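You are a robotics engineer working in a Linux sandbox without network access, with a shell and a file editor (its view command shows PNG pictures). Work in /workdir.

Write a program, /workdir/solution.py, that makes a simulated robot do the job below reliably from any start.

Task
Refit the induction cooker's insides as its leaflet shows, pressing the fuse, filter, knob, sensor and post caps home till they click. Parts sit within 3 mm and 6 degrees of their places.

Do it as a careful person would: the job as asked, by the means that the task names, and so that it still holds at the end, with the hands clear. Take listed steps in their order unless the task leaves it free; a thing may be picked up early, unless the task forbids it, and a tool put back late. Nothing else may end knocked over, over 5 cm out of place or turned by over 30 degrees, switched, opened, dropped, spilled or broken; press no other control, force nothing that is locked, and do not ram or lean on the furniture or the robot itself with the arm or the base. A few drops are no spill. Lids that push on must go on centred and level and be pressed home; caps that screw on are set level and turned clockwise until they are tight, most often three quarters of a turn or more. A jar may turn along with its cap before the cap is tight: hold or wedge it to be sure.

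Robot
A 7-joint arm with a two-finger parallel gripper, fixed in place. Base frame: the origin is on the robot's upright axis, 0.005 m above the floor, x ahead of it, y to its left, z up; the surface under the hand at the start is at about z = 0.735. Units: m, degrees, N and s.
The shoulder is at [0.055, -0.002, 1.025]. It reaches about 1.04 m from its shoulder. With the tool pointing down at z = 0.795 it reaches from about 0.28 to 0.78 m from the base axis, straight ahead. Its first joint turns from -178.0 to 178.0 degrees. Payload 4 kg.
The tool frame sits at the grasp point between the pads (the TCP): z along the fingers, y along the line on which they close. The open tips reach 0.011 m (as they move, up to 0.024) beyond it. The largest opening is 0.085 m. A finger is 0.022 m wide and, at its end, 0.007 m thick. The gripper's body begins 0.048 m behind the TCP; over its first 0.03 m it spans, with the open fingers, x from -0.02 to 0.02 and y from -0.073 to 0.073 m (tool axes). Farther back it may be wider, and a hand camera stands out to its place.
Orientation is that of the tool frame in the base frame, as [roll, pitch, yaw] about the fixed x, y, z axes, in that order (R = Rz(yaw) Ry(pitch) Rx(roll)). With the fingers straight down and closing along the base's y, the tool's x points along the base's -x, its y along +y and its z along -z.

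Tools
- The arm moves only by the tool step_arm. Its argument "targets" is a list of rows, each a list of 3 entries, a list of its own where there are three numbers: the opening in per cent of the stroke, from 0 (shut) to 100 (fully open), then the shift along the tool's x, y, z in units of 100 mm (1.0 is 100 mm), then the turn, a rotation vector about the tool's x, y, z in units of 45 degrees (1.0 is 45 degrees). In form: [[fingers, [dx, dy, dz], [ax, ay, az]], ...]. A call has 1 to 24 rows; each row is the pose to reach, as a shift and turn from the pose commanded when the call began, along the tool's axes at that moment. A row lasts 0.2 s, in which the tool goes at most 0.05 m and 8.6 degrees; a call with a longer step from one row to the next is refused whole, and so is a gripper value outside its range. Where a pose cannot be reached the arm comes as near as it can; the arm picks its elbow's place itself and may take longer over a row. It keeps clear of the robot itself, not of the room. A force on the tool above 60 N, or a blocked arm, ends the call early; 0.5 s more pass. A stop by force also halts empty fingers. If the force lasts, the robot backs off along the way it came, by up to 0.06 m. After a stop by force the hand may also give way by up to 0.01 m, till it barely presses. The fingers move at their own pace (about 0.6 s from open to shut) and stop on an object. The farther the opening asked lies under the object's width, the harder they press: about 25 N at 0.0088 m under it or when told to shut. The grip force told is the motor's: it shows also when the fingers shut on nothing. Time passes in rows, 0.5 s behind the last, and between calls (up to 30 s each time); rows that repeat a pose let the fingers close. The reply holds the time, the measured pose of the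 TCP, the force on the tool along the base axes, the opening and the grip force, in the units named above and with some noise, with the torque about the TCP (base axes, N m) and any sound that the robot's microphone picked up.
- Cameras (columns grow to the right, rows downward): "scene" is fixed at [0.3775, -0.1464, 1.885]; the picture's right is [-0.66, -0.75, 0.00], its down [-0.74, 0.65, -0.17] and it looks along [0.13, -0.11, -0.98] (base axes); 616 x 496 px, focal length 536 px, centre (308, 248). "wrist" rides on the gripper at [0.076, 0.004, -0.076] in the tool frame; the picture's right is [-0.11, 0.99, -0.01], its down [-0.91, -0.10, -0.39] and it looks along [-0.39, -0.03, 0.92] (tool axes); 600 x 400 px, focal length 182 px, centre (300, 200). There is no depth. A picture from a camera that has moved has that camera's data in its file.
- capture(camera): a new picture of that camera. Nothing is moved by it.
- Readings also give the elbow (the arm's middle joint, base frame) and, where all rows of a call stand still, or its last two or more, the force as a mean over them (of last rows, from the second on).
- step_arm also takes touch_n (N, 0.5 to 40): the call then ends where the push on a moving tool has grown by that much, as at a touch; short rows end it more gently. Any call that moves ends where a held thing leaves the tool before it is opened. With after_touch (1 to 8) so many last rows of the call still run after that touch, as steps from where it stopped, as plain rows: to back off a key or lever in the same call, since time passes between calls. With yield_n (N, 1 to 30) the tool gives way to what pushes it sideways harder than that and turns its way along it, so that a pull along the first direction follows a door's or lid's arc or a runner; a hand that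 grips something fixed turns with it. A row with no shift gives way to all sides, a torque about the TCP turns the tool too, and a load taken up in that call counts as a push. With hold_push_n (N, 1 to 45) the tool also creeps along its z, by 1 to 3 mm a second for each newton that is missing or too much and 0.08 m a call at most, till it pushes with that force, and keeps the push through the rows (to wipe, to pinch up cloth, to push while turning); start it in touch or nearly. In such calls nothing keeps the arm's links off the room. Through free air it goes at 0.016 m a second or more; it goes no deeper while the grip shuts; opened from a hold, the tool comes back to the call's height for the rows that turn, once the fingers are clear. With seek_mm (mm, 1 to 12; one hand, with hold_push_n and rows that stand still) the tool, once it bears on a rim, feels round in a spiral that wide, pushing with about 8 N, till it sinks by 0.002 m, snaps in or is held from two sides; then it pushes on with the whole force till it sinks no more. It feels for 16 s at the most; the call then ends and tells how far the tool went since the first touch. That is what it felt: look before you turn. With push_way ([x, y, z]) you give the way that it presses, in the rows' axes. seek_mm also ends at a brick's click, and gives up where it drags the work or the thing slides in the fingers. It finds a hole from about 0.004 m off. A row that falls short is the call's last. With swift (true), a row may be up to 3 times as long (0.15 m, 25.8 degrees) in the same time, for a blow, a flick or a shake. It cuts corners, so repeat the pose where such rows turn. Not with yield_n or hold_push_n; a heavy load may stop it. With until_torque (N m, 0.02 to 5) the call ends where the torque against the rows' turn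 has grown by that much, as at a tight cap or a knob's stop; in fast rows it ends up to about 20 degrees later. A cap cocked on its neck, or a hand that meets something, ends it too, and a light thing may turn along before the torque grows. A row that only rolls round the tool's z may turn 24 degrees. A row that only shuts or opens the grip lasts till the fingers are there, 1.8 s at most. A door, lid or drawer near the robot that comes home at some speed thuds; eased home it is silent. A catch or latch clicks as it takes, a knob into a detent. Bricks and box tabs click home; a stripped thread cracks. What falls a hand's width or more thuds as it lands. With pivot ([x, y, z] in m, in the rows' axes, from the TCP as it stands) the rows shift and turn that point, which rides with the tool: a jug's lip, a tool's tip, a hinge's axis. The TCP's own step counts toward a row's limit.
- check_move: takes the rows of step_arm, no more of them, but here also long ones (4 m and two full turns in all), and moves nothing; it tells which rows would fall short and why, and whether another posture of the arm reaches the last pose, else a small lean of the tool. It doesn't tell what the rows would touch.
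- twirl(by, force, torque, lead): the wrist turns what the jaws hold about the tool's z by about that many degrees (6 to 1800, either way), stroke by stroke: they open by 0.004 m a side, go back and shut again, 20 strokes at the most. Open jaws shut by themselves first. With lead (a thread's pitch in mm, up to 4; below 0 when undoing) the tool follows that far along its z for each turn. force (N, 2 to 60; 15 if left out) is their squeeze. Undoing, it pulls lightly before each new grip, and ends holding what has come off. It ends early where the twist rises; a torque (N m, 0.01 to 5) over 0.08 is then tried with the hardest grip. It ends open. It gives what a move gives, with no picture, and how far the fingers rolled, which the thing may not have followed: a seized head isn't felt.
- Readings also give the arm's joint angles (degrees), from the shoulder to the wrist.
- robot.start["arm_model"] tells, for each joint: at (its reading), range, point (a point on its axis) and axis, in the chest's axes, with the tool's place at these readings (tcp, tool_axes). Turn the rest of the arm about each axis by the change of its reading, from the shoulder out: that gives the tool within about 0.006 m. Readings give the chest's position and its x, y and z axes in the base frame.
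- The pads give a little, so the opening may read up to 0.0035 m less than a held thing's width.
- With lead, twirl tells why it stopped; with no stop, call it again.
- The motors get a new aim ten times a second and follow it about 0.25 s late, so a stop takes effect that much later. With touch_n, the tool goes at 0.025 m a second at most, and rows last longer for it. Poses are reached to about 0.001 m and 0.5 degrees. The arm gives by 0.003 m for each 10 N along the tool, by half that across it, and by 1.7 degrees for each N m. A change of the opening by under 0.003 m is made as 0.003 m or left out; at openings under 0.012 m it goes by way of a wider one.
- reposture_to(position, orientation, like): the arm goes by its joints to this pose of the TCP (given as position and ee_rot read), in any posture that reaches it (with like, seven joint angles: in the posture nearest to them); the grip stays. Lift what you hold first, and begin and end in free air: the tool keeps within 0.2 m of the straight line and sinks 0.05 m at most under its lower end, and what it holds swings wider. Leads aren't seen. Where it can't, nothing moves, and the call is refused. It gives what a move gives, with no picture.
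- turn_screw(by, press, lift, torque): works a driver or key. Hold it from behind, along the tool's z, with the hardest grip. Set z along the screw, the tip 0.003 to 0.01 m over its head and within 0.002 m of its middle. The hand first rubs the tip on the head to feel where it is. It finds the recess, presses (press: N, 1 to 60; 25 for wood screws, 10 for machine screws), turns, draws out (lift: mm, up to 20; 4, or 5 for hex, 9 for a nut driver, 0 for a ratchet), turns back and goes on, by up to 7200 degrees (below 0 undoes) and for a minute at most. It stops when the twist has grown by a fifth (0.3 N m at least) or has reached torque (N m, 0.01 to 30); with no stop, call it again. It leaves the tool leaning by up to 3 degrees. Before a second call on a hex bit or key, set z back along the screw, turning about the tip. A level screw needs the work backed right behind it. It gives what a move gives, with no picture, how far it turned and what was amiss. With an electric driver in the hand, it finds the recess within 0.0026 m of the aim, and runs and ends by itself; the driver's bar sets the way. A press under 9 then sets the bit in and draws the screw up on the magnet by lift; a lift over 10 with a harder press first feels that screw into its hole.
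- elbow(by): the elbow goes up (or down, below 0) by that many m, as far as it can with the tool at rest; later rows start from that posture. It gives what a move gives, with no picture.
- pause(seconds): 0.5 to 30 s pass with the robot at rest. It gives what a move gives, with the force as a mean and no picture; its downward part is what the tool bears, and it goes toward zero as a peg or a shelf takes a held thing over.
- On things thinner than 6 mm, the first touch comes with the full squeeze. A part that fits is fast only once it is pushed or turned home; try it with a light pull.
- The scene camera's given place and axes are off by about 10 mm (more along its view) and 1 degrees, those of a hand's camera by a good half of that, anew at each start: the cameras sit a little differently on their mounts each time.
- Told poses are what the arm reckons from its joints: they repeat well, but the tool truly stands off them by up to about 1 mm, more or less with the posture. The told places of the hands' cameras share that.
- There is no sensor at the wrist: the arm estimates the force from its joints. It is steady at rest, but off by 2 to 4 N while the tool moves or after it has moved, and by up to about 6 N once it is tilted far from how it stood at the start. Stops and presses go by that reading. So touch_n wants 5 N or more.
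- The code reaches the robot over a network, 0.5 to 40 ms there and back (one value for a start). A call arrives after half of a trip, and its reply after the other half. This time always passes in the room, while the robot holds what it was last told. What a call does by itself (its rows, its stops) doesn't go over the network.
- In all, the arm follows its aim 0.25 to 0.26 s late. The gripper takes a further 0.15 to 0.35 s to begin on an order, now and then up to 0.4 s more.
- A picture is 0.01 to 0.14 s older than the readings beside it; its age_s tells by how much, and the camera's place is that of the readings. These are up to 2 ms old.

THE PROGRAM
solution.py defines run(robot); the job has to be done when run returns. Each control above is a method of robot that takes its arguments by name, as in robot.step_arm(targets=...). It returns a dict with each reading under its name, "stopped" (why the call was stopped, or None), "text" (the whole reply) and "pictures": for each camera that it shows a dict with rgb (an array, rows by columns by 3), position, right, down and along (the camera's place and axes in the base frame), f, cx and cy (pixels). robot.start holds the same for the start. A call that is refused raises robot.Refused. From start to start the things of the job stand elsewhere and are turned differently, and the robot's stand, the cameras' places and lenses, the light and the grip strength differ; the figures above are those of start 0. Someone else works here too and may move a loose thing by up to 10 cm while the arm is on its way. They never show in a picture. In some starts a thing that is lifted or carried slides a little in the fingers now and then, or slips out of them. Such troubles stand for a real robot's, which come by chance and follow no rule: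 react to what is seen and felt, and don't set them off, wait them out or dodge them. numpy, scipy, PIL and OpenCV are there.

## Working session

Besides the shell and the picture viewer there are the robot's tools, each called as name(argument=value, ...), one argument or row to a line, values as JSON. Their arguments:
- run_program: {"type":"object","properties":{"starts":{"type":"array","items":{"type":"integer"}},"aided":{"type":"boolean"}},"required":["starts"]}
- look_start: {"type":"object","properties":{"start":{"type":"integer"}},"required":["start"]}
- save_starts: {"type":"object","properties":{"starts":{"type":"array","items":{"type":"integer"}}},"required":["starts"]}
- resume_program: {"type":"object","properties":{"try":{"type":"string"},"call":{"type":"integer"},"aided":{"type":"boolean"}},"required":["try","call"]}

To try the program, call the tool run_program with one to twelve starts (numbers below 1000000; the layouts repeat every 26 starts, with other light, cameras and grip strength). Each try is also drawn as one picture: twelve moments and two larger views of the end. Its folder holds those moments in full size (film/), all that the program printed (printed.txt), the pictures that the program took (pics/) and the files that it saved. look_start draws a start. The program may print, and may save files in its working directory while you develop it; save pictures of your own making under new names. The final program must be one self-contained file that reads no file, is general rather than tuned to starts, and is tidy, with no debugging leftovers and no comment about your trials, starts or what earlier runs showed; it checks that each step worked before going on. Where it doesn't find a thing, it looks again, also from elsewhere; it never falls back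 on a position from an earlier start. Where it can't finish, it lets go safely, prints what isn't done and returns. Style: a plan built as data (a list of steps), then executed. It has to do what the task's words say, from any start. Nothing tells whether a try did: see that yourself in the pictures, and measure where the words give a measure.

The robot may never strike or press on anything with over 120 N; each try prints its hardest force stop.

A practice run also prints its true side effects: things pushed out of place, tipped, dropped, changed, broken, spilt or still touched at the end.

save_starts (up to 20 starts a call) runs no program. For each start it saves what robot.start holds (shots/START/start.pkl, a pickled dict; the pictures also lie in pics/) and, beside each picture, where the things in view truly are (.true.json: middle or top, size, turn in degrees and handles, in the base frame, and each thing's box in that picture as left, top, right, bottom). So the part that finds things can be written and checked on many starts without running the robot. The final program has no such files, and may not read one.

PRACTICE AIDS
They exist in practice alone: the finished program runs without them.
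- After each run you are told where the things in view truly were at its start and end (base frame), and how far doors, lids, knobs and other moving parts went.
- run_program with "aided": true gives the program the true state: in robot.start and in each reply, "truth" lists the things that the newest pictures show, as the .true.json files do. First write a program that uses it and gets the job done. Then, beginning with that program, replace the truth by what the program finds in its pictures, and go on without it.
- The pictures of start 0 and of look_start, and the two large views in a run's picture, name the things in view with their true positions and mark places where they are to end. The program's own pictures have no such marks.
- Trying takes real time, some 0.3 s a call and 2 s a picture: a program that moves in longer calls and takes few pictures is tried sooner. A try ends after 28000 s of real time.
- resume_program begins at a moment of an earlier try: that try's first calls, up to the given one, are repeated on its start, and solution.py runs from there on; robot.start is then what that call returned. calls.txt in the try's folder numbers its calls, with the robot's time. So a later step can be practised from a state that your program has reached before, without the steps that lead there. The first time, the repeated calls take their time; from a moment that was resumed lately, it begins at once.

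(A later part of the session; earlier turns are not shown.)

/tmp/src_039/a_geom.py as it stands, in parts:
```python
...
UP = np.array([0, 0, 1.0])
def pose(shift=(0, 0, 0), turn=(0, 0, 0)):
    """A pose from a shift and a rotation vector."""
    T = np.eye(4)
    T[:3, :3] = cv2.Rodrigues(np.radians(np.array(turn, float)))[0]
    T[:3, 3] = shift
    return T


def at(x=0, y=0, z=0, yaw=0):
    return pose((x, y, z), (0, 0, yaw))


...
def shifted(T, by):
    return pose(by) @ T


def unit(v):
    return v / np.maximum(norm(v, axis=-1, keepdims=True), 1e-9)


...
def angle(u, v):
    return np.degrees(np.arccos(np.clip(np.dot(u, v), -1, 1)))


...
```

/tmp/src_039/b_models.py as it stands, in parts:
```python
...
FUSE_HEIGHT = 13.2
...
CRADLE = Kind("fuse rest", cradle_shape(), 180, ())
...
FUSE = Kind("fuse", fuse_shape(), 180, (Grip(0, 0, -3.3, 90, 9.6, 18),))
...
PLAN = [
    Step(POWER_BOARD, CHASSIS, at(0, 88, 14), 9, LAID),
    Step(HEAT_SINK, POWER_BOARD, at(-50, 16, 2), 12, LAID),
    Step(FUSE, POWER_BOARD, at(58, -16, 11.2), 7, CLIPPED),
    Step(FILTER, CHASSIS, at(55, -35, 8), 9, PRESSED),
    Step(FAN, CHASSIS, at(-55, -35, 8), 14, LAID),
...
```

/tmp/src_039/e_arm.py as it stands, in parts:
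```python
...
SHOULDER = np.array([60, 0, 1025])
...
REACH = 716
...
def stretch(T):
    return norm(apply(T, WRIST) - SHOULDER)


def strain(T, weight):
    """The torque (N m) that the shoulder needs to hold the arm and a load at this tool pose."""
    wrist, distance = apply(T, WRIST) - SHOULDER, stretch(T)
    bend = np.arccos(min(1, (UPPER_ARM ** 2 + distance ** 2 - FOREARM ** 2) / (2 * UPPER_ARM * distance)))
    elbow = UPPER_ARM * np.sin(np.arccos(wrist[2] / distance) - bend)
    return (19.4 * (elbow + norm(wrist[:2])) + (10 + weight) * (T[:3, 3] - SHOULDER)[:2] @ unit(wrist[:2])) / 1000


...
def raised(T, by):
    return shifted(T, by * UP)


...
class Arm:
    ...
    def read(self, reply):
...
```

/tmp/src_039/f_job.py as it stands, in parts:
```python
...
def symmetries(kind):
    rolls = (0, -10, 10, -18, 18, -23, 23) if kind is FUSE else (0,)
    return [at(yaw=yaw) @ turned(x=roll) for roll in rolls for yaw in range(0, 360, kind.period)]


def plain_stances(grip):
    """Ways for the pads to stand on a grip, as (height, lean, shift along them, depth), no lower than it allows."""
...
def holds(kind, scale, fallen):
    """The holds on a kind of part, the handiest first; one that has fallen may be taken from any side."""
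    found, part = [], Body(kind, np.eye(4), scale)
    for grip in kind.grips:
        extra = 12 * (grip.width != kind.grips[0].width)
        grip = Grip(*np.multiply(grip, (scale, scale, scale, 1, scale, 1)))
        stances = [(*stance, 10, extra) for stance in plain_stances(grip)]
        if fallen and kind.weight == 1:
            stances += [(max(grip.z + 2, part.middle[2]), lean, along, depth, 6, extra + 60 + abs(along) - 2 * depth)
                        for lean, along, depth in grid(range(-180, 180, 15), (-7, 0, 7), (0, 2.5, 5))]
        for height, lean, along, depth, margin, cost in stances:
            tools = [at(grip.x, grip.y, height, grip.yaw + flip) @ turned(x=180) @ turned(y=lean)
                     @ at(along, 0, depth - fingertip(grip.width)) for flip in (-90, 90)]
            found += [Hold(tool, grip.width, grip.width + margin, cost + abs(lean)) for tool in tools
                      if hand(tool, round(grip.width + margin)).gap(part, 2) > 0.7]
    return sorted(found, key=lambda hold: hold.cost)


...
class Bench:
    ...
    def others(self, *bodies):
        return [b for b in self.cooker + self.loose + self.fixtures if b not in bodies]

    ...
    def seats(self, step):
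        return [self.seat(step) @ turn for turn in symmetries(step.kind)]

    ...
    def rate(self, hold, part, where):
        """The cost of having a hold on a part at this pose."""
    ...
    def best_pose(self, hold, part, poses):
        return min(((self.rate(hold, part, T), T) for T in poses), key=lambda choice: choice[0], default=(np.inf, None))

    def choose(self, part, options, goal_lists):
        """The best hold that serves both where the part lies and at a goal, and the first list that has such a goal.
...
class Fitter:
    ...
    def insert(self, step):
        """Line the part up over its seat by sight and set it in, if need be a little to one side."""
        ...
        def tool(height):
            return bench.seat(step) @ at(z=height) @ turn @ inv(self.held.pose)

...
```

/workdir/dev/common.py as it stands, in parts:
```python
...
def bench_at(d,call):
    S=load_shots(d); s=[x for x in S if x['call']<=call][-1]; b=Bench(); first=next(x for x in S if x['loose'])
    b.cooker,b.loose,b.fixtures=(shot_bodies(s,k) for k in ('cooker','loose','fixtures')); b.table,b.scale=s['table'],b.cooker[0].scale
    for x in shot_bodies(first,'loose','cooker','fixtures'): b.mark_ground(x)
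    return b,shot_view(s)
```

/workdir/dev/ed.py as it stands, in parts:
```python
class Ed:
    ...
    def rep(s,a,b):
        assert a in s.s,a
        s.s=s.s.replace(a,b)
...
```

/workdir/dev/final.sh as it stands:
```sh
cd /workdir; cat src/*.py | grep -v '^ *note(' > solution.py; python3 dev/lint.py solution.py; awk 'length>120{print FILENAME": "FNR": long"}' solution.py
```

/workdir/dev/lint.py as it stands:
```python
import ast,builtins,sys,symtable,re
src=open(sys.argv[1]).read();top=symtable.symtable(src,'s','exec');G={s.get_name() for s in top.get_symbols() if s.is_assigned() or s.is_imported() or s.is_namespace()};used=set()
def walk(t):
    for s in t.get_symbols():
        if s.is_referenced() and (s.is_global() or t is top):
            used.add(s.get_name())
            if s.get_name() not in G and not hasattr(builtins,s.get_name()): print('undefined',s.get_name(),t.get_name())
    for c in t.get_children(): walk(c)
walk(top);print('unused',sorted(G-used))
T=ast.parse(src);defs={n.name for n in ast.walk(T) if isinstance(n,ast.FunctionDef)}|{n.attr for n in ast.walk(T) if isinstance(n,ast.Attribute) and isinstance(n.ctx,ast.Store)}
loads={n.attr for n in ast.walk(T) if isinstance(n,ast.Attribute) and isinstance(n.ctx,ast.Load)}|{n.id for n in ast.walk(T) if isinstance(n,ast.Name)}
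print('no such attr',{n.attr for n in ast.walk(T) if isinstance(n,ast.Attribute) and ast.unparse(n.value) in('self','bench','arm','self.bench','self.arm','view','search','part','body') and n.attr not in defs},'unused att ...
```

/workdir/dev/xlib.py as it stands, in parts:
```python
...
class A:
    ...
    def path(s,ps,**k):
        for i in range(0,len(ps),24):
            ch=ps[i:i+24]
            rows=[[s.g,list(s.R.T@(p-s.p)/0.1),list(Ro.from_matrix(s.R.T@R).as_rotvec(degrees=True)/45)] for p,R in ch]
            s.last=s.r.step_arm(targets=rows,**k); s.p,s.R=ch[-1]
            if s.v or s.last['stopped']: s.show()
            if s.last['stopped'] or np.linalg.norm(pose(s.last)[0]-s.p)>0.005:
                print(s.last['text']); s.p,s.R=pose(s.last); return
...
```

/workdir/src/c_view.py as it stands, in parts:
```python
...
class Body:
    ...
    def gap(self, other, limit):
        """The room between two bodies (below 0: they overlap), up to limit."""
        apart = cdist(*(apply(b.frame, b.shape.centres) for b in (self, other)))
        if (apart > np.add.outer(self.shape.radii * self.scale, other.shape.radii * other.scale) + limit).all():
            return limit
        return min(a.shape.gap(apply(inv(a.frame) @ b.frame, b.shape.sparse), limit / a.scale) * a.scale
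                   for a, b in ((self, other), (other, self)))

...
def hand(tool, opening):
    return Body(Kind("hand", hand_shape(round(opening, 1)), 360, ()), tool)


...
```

View /workdir/runs/041_start2602/film.png

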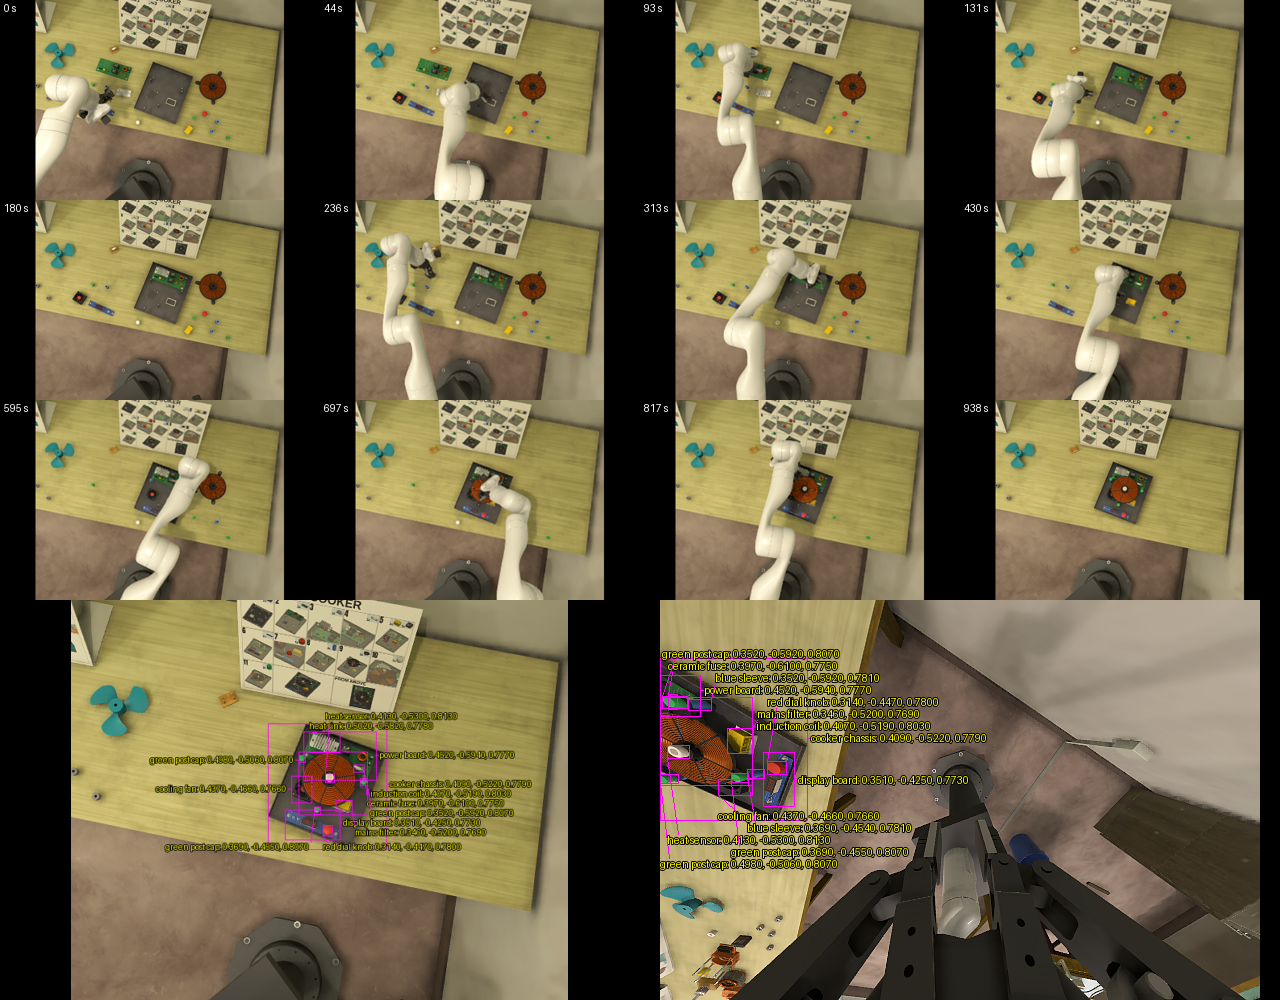

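```bash
cd /workdir && export OMP_NUM_THREADS=1 && cat > dev/fu3.py <<'E'
exec(open('/workdir/dev/common.py').read())
d=sys.argv[1]
b,v=bench_at(d,int(sys.argv[2]))
part=next(x for x in b.loose if x.kind is FUSE)
print(part.pose, b.scale, b.table)
H=holds(FUSE,b.scale,False)
for h in H:
    for k,T in enumerate(symmetries(FUSE)):
        where=part.pose@T; tool=where@h.tool
        st=max(stretch(tool), stretch(raised(tool, 40)) - 5)
        if st>REACH+25: continue
        hands=[hand(tool,round(o)) for o in (h.width,h.opening)]
        g={x.kind.name:[round(q.gap(x,30),1) for q in hands] for x in b.others(part) if min(q.gap(x,30) for q in hands)<30}
        print('lean',h.cost,'sym',k,'stretch %.0f'%st,'tz %.2f ty %.2f'%(tool[2,2],tool[2,1]),g,'here %.0f'%b.rate(h,part,where),'seat %.0f'%b.best_pose(h,part,b.seats(PLAN[2]))[0], 'strain %.1f'%strain(tool,1))
E
python3 dev/fu3.py runs/041_start2602 99
```

```text
[[   0.21   -0.98   -0.    772.35]
 [   0.98    0.21   -0.   -458.31]
 [   0.      0.      1.    762.58]
 [   0.      0.      0.      1.  ]] 0.9651929721280781 749.8412485327515
lean 18 sym 6 stretch 724 tz -0.90 ty 0.31 {'leaflet': [np.float64(22.0), np.float64(23.2)], 'fuse rest': [np.float64(0.3), np.float64(1.2)]} here inf seat inf strain 31.2
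lean 18 sym 10 stretch 698 tz -0.88 ty 0.39 {'leaflet': [np.float64(22.6), np.float64(22.8)], 'fuse rest': [np.float64(-0.3), np.float64(0.0)]} here inf seat inf strain 30.5
lean 18 sym 9 stretch 724 tz -0.90 ty 0.31 {'leaflet': [np.float64(22.0), np.float64(23.2)], 'fuse rest': [np.float64(0.3), np.float64(1.2)]} here inf seat inf strain 31.2
lean 18 sym 13 stretch 698 tz -0.88 ty 0.39 {'leaflet': [np.float64(22.6), np.float64(22.8)], 'fuse rest': [np.float64(-0.3), np.float64(0.0)]} here inf seat inf strain 30.5
lean 18 sym 9 stretch 724 tz -0.90 ty -0.31 {'leaflet': [np.float64(22.1), np.float64(23.3)], 'fuse rest': [np.float64(0.3), np.float64(1.6)]} here inf seat inf strain 31.2
lean 18 sym 13 stretch 698 tz -0.88 ty -0.39 {'leaflet': [np.float64(22.4), np.float64(22.9)], 'fuse rest': [np.float64(-0.3), np.float64(0.3)]} here inf seat inf strain 30.5
lean 18 sym 6 stretch 724 tz -0.90 ty -0.31 {'leaflet': [np.float64(22.1), np.float64(23.3)], 'fuse rest': [np.float64(0.3), np.float64(1.6)]} here inf seat inf strain 31.2
lean 18 sym 10 stretch 698 tz -0.88 ty -0.39 {'leaflet': [np.float64(22.4), np.float64(22.9)], 'fuse rest': [np.float64(-0.3), np.float64(0.3)]} here inf seat inf strain 30.5
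lean 24 sym 6 stretch 719 tz -0.87 ty 0.31 {'leaflet': [np.float64(22.0), np.float64(22.1)], 'fuse rest': [np.float64(1.6), np.float64(1.3)]} here inf seat inf strain 31.1
lean 24 sym 10 stretch 694 tz -0.84 ty 0.39 {'leaflet': [np.float64(22.5), np.float64(22.6)], 'fuse rest': [np.float64(1.0), np.float64(0.0)]} here inf seat inf strain 30.4
lean 24 sym 9 stretch 719 tz -0.87 ty 0.31 {'leaflet': [np.float64(22.0), np.float64(22.1)], 'fuse rest': [np.float64(1.6), np.float64(1.3)]} here inf seat inf strain 31.1
lean 24 sym 13 stretch 694 tz -0.84 ty 0.39 {'leaflet': [np.float64(22.5), np.float64(22.6)], 'fuse rest': [np.float64(1.0), np.float64(0.0)]} here inf seat inf strain 30.4
lean 24 sym 9 stretch 719 tz -0.87 ty -0.31 {'leaflet': [np.float64(22.0), np.float64(22.1)], 'fuse rest': [np.float64(1.6), np.float64(1.7)]} here inf seat inf strain 31.1
lean 24 sym 13 stretch 694 tz -0.84 ty -0.39 {'leaflet': [np.float64(22.5), np.float64(22.7)], 'fuse rest': [np.float64(1.0), np.float64(0.4)]} here inf seat inf strain 30.4
lean 24 sym 6 stretch 719 tz -0.87 ty -0.31 {'leaflet': [np.float64(22.0), np.float64(22.1)], 'fuse rest': [np.float64(1.6), np.float64(1.7)]} here inf seat inf strain 31.1
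lean 24 sym 10 stretch 694 tz -0.84 ty -0.39 {'leaflet': [np.float64(22.5), np.float64(22.7)], 'fuse rest': [np.float64(1.0), np.float64(0.4)]} here inf seat inf strain 30.4
lean 30 sym 6 stretch 716 tz -0.82 ty 0.31 {'leaflet': [np.float64(23.2), np.float64(23.1)], 'fuse rest': [np.float64(2.8), np.float64(1.3)]} here inf seat inf strain 31.0
lean 30 sym 10 stretch 693 tz -0.80 ty 0.39 {'leaflet': [np.float64(23.2), np.float64(23.2)], 'fuse rest': [np.float64(2.2), np.float64(0.0)]} here inf seat inf strain 30.3
lean 30 sym 9 stretch 716 tz -0.82 ty 0.31 {'leaflet': [np.float64(23.2), np.float64(23.1)], 'fuse rest': [np.float64(2.8), np.float64(1.3)]} here inf seat inf strain 31.0
lean 30 sym 13 stretch 693 tz -0.80 ty 0.39 {'leaflet': [np.float64(23.2), np.float64(23.2)], 'fuse rest': [np.float64(2.2), np.float64(0.0)]} here inf seat inf strain 30.3
lean 30 sym 9 stretch 716 tz -0.82 ty -0.31 {'leaflet': [np.float64(23.2), np.float64(22.8)], 'fuse rest': [np.float64(2.9), np.float64(1.7)]} here inf seat 50 strain 31.0
lean 30 sym 13 stretch 693 tz -0.80 ty -0.39 {'leaflet': [np.float64(23.2), np.float64(23.3)], 'fuse rest': [np.float64(2.3), np.float64(0.5)]} here inf seat 50 strain 30.3
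lean 30 sym 6 stretch 716 tz -0.82 ty -0.31 {'leaflet': [np.float64(23.2), np.float64(22.8)], 'fuse rest': [np.float64(2.9), np.float64(1.7)]} here inf seat 50 strain 31.0
lean 30 sym 10 stretch 693 tz -0.80 ty -0.39 {'leaflet': [np.float64(23.2), np.float64(23.3)], 'fuse rest': [np.float64(2.3), np.float64(0.5)]} here inf seat 50 strain 30.3
lean 36 sym 6 stretch 717 tz -0.77 ty 0.31 {'leaflet': [np.float64(24.2), np.float64(23.8)], 'fuse rest': [np.float64(3.1), np.float64(1.3)]} here inf seat inf strain 30.9
lean 36 sym 10 stretch 695 tz -0.74 ty 0.39 {'leaflet': [np.float64(25.1), np.float64(24.1)], 'fuse rest': [np.float64(2.3), np.float64(0.1)]} here inf seat inf strain 30.4
lean 36 sym 9 stretch 717 tz -0.77 ty 0.31 {'leaflet': [np.float64(24.2), np.float64(23.8)], 'fuse rest': [np.float64(3.1), np.float64(1.3)]} here inf seat inf strain 30.9
lean 36 sym 13 stretch 695 tz -0.74 ty 0.39 {'leaflet': [np.float64(25.1), np.float64(24.1)], 'fuse rest': [np.float64(2.3), np.float64(0.1)]} here inf seat inf strain 30.4
lean 36 sym 9 stretch 717 tz -0.77 ty -0.31 {'leaflet': [np.float64(24.2), np.float64(24.0)], 'fuse rest': [np.float64(3.2), np.float64(1.7)]} here inf seat 45 strain 30.9
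lean 36 sym 13 stretch 695 tz -0.74 ty -0.39 {'leaflet': [np.float64(25.1), np.float64(24.4)], 'fuse rest': [np.float64(2.3), np.float64(0.5)]} here inf seat 45 strain 30.4
lean 36 sym 6 stretch 717 tz -0.77 ty -0.31 {'leaflet': [np.float64(24.2), np.float64(24.0)], 'fuse rest': [np.float64(3.2), np.float64(1.7)]} here inf seat 45 strain 30.9
lean 36 sym 10 stretch 695 tz -0.74 ty -0.39 {'leaflet': [np.float64(25.1), np.float64(24.4)], 'fuse rest': [np.float64(2.3), np.float64(0.5)]} here inf seat 45 strain 30.4
lean 42 sym 6 stretch 720 tz -0.71 ty 0.31 {'leaflet': [np.float64(25.7), np.float64(25.0)], 'fuse rest': [np.float64(3.0), np.float64(1.3)]} here inf seat inf strain 31.0
lean 42 sym 10 stretch 700 tz -0.68 ty 0.39 {'leaflet': [np.float64(26.5), np.float64(25.7)], 'fuse rest': [np.float64(2.3), np.float64(0.1)]} here inf seat inf strain 30.5
lean 42 sym 9 stretch 720 tz -0.71 ty 0.31 {'leaflet': [np.float64(25.7), np.float64(25.0)], 'fuse rest': [np.float64(3.0), np.float64(1.3)]} here inf seat inf strain 31.0
lean 42 sym 13 stretch 700 tz -0.68 ty 0.39 {'leaflet': [np.float64(26.5), np.float64(25.7)], 'fuse rest': [np.float64(2.3), np.float64(0.1)]} here inf seat inf strain 30.5
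lean 42 sym 9 stretch 720 tz -0.71 ty -0.31 {'leaflet': [np.float64(25.7), np.float64(25.0)], 'fuse rest': [np.float64(2.9), np.float64(1.6)]} here inf seat 52 strain 31.0
lean 42 sym 13 stretch 700 tz -0.68 ty -0.39 {'leaflet': [np.float64(26.6), np.float64(25.4)], 'fuse rest': [np.float64(2.3), np.float64(0.4)]} here inf seat 52 strain 30.5
lean 42 sym 6 stretch 720 tz -0.71 ty -0.31 {'leaflet': [np.float64(25.7), np.float64(25.0)], 'fuse rest': [np.float64(2.9), np.float64(1.6)]} here inf seat 52 strain 31.0
lean 42 sym 10 stretch 700 tz -0.68 ty -0.39 {'leaflet': [np.float64(26.6), np.float64(25.4)], 'fuse rest': [np.float64(2.3), np.float64(0.4)]} here inf seat 52 strain 30.5
lean 48 sym 6 stretch 726 tz -0.64 ty 0.31 {'leaflet': [np.float64(27.2), np.float64(26.3)], 'fuse rest': [np.float64(2.7), np.float64(1.3)]} here inf seat inf strain 31.1
lean 48 sym 10 stretch 708 tz -0.62 ty 0.39 {'leaflet': [np.float64(27.9), np.float64(26.7)], 'fuse rest': [np.float64(2.4), np.float64(0.1)]} here inf seat inf strain 30.6
lean 48 sym 9 stretch 726 tz -0.64 ty 0.31 {'leaflet': [np.float64(27.2), np.float64(26.3)], 'fuse rest': [np.float64(2.7), np.float64(1.3)]} here inf seat inf strain 31.1
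lean 48 sym 13 stretch 708 tz -0.62 ty 0.39 {'leaflet': [np.float64(27.9), np.float64(26.7)], 'fuse rest': [np.float64(2.4), np.float64(0.1)]} here inf seat inf strain 30.6
lean 48 sym 9 stretch 726 tz -0.64 ty -0.31 {'leaflet': [np.float64(27.0), np.float64(26.3)], 'fuse rest': [np.float64(2.4), np.float64(1.6)]} here inf seat 61 strain 31.1
lean 48 sym 13 stretch 708 tz -0.62 ty -0.39 {'leaflet': [np.float64(27.8), np.float64(26.9)], 'fuse rest': [np.float64(2.2), np.float64(0.4)]} here inf seat 61 strain 30.6
lean 48 sym 6 stretch 726 tz -0.64 ty -0.31 {'leaflet': [np.float64(27.0), np.float64(26.3)], 'fuse rest': [np.float64(2.4), np.float64(1.6)]} here inf seat 61 strain 31.1
lean 48 sym 10 stretch 708 tz -0.62 ty -0.39 {'leaflet': [np.float64(27.8), np.float64(26.9)], 'fuse rest': [np.float64(2.2), np.float64(0.4)]} here inf seat 61 strain 30.6
lean 54 sym 6 stretch 734 tz -0.56 ty 0.31 {'leaflet': [np.float64(28.1), np.float64(28.0)], 'fuse rest': [np.float64(1.9), np.float64(1.3)]} here inf seat inf strain 31.1
lean 54 sym 10 stretch 719 tz -0.54 ty 0.39 {'leaflet': [np.float64(28.6), np.float64(28.4)], 'fuse rest': [np.float64(1.4), np.float64(0.1)]} here inf seat inf strain 30.8
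lean 54 sym 9 stretch 734 tz -0.56 ty 0.31 {'leaflet': [np.float64(28.1), np.float64(28.0)], 'fuse rest': [np.float64(1.9), np.float64(1.3)]} here inf seat inf strain 31.1
lean 54 sym 13 stretch 719 tz -0.54 ty 0.39 {'leaflet': [np.float64(28.6), np.float64(28.4)], 'fuse rest': [np.float64(1.4), np.float64(0.1)]} here inf seat inf strain 30.8
lean 54 sym 9 stretch 734 tz -0.56 ty -0.31 {'leaflet': [np.float64(28.2), np.float64(27.6)], 'fuse rest': [np.float64(1.9), np.float64(1.5)]} here inf seat inf strain 31.1
lean 54 sym 13 stretch 719 tz -0.54 ty -0.39 {'leaflet': [np.float64(28.8), np.float64(28.1)], 'fuse rest': [np.float64(1.4), np.float64(0.3)]} here inf seat inf strain 30.8
lean 54 sym 6 stretch 734 tz -0.56 ty -0.31 {'leaflet': [np.float64(28.2), np.float64(27.6)], 'fuse rest': [np.float64(1.9), np.float64(1.5)]} here inf seat inf strain 31.1
lean 54 sym 10 stretch 719 tz -0.54 ty -0.39 {'leaflet': [np.float64(28.8), np.float64(28.1)], 'fuse rest': [np.float64(1.4), np.float64(0.3)]} here inf seat inf strain 30.8
lean 60 sym 10 stretch 732 tz -0.46 ty 0.39 {'leaflet': [np.float64(29.8), np.float64(29.6)], 'fuse rest': [np.float64(0.3), np.float64(0.1)]} here inf seat inf strain 30.9
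lean 60 sym 13 stretch 732 tz -0.46 ty 0.39 {'leaflet': [np.float64(29.8), np.float64(29.6)], 'fuse rest': [np.float64(0.3), np.float64(0.1)]} here inf seat inf strain 30.9
lean 60 sym 13 stretch 732 tz -0.46 ty -0.39 {'leaflet': [np.float64(30.0), np.float64(29.7)], 'fuse rest': [np.float64(0.3), np.float64(0.2)]} here inf seat inf strain 30.9
lean 60 sym 10 stretch 732 tz -0.46 ty -0.39 {'leaflet': [np.float64(30.0), np.float64(29.7)], 'fuse rest': [np.float64(0.3), np.float64(0.2)]} here inf seat inf strain 30.9
```

```bash
cd /workdir && export OMP_NUM_THREADS=1 && python3 - <<'E'
import sys; sys.path.insert(0,'dev')
from ed import Ed
with Ed('src/f_job.py') as e:
    e.rep("(0, -10, 10, -18, 18, -23, 23)", "(0, -10, 10, -18, 18, -21, 21, -24, 24)")
    e.rep("        stances = [(*stance, 10, extra) for stance in plain_stances(grip)]\n",
          "        stances = [(*stance, margin, extra + cost)\n"
          "                   for stance in plain_stances(grip) for margin, cost in ((10, 0), (7, 45))]\n")
E
cat > dev/marg.py <<'E'
exec(open('/workdir/dev/common.py').read())
import re
for d in sys.argv[1:]:
    t=open(d+'/log.txt').read().split('=====')[1:]
    out=[]
    for step,txt in zip(PLAN,t):
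        call=int(re.search(r'\[(\d+) \d+\] track',txt)[1])
        b,v=bench_at(d,call)
        part=[x for x in b.loose if x.kind is step.kind][-1]; P=part.pose.copy()
        way=unit((part.middle-SHOULDER)*(1,1,0)); H=holds(part.kind,b.scale,False)
        res=[]
        for out_by in (0,10,20,30,50):
            part.pose=shifted(P,way*out_by)
            h,_=b.choose(part,H,[b.seats(step)])
            res.append(('d' if h.opening-h.width>9 else 'n') if h else 'r' if any(b.best_pose(x,part,[part.pose@T for T in symmetries(part.kind)])[0]<np.inf for x in H) else 'X')
        if set(res)!={'d'}: out.append(step.kind.name+':'+''.join(res))
    print(d,int(d.split('start')[1])%26,out,flush=True)
E
nproc; ls -d runs/03[78]_* | xargs -P 4 -n 2 python3 dev/marg.py | sort -k2 -n
```

```text
1
Still running in the background as job /tmp/bash_jobs.1000/dac2f2f1ecf6 (pid 11646).
```

```bash
cat /tmp/bash_jobs.1000/dac2f2f1ecf6/stdout /tmp/bash_jobs.1000/dac2f2f1ecf6/stderr | cut -c1-220
```

```text
1
runs/037_start52 0 ['heat sink:ddddX']
runs/037_start53 1 ['fuse:ddXdd', 'post cap:dddXX']
runs/037_start54 2 ['fuse:dXXXn']
runs/037_start55 3 ['fuse:ddXdd']
runs/037_start56 4 ['fuse:ddddX', 'post cap:ddddX']
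runs/037_start57 5 ['knob:ddXXX', 'sleeve:ddXdX']
runs/037_start58 6 ['fuse:ddXdd', 'knob:ddddX']
runs/037_start59 7 ['sleeve:ddddX']
runs/037_start60 8 ['power board:rrrrr', 'sleeve:ddddX']
runs/037_start61 9 ['fuse:dddnd']
runs/037_start62 10 ['heat sink:dddrr', 'fuse:drddd', 'coil:dddrr']
runs/037_start63 11 ['power board:rrrrX', 'knob:ddddX', 'sleeve:ddddX']
runs/038_start64 12 ['fuse:dddnd', 'post cap:ddddX']
runs/038_start65 13 ['sleeve:ddddX']
runs/038_start66 14 []
runs/038_start67 15 ['knob:ddddX', 'sleeve:ddddX']
runs/038_start68 16 ['fuse:ddXdd', 'sleeve:ddddX']
runs/038_start69 17 ['power board:ddddr', 'fuse:dddnd', 'sleeve:ddddX']
runs/038_start70 18 ['sleeve:ddddX', 'heat sensor:ddddX']
runs/038_start71 19 []
runs/038_start72 20 ['fuse:ddXdd', 'knob:dddXX']
runs/038_start73 21 ['heat sensor:ddddX']
runs/038_start74 22 ['post cap:ddddX']
runs/038_start75 23 ['fuse:ddXdd', 'coil:rrrrr']
```

```bash
cd /workdir && export OMP_NUM_THREADS=1 && cat > dev/marg2.py <<'E'
exec(open('/workdir/dev/common.py').read())
import re
for d in sys.argv[1:]:
    txt=open(d+'/log.txt').read().split('=====')[3]; step=PLAN[2]
    call=int(re.search(r'\[(\d+) \d+\] track',txt)[1])
    b,v=bench_at(d,call)
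    part=[x for x in b.loose if x.kind is step.kind][-1]; cr=[x for x in b.fixtures if x.kind is CRADLE][0]; C=cr.pose.copy(); P=C@at(z=FUSE_HEIGHT*b.scale)
    way=unit((part.middle-SHOULDER)*(1,1,0)); H=holds(part.kind,b.scale,False)
    res=[]
    for out_by in (-10,0,3,6,10,15,20,30):
        part.pose=shifted(P,way*out_by); cr.pose=shifted(C,way*out_by)
        h,_=b.choose(part,H,[b.seats(step)])
        res.append((('d' if h.opening-h.width>9 else 'n')+'%d'%round(angle(part.pose[:3,2],UP))) if h else 'r' if any(b.best_pose(x,part,[part.pose@T for T in symmetries(part.kind)])[0]<np.inf for x in H) else 'X')
    print(d,int(d.split('start')[1])%26,res,flush=True)
E
python3 dev/marg2.py runs/041_start2602 runs/041_start54 runs/041_start52 runs/037_start53 runs/037_start62
```

```text
runs/041_start2602 2 ['d18', 'd18', 'd21', 'd21', 'd21', 'n24', 'n24', 'X']
runs/041_start54 2 ['d18', 'd18', 'd21', 'd21', 'd21', 'd21', 'n24', 'X']
runs/041_start52 0 ['d10', 'd10', 'd10', 'd10', 'd10', 'd10', 'd10', 'd10']
runs/037_start53 1 ['d0', 'd0', 'd0', 'd0', 'd0', 'd0', 'd0', 'd0']
runs/037_start62 10 ['d0', 'd0', 'd0', 'd0', 'd0', 'd0', 'd0', 'd0']
```

```bash
cd /workdir && sh dev/final.sh && diff /tmp/solution_039.py solution.py; cp solution.py /tmp/solution_042.py
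```

```text
unused ['run']
no such attr set() unused attr {'run', '__init__'}
445c445
<         return abs(self.pose[2, :3]).max() > 0.99999
---
>         return abs(self.pose[2, 0]) < 0.004 if self.kind is FUSE else abs(self.pose[2, :3]).max() > 0.99999
1099c1099
<     rolls = (0, -10, 10, -18, 18, -23, 23) if kind is FUSE else (0,)
---
>     rolls = (0, -10, 10, -18, 18, -21, 21, -24, 24) if kind is FUSE else (0,)
1119c1119,1120
<         stances = [(*stance, 10, extra) for stance in plain_stances(grip)]
---
>         stances = [(*stance, margin, extra + cost)
>                    for stance in plain_stances(grip) for margin, cost in ((10, 0), (7, 45))]
```

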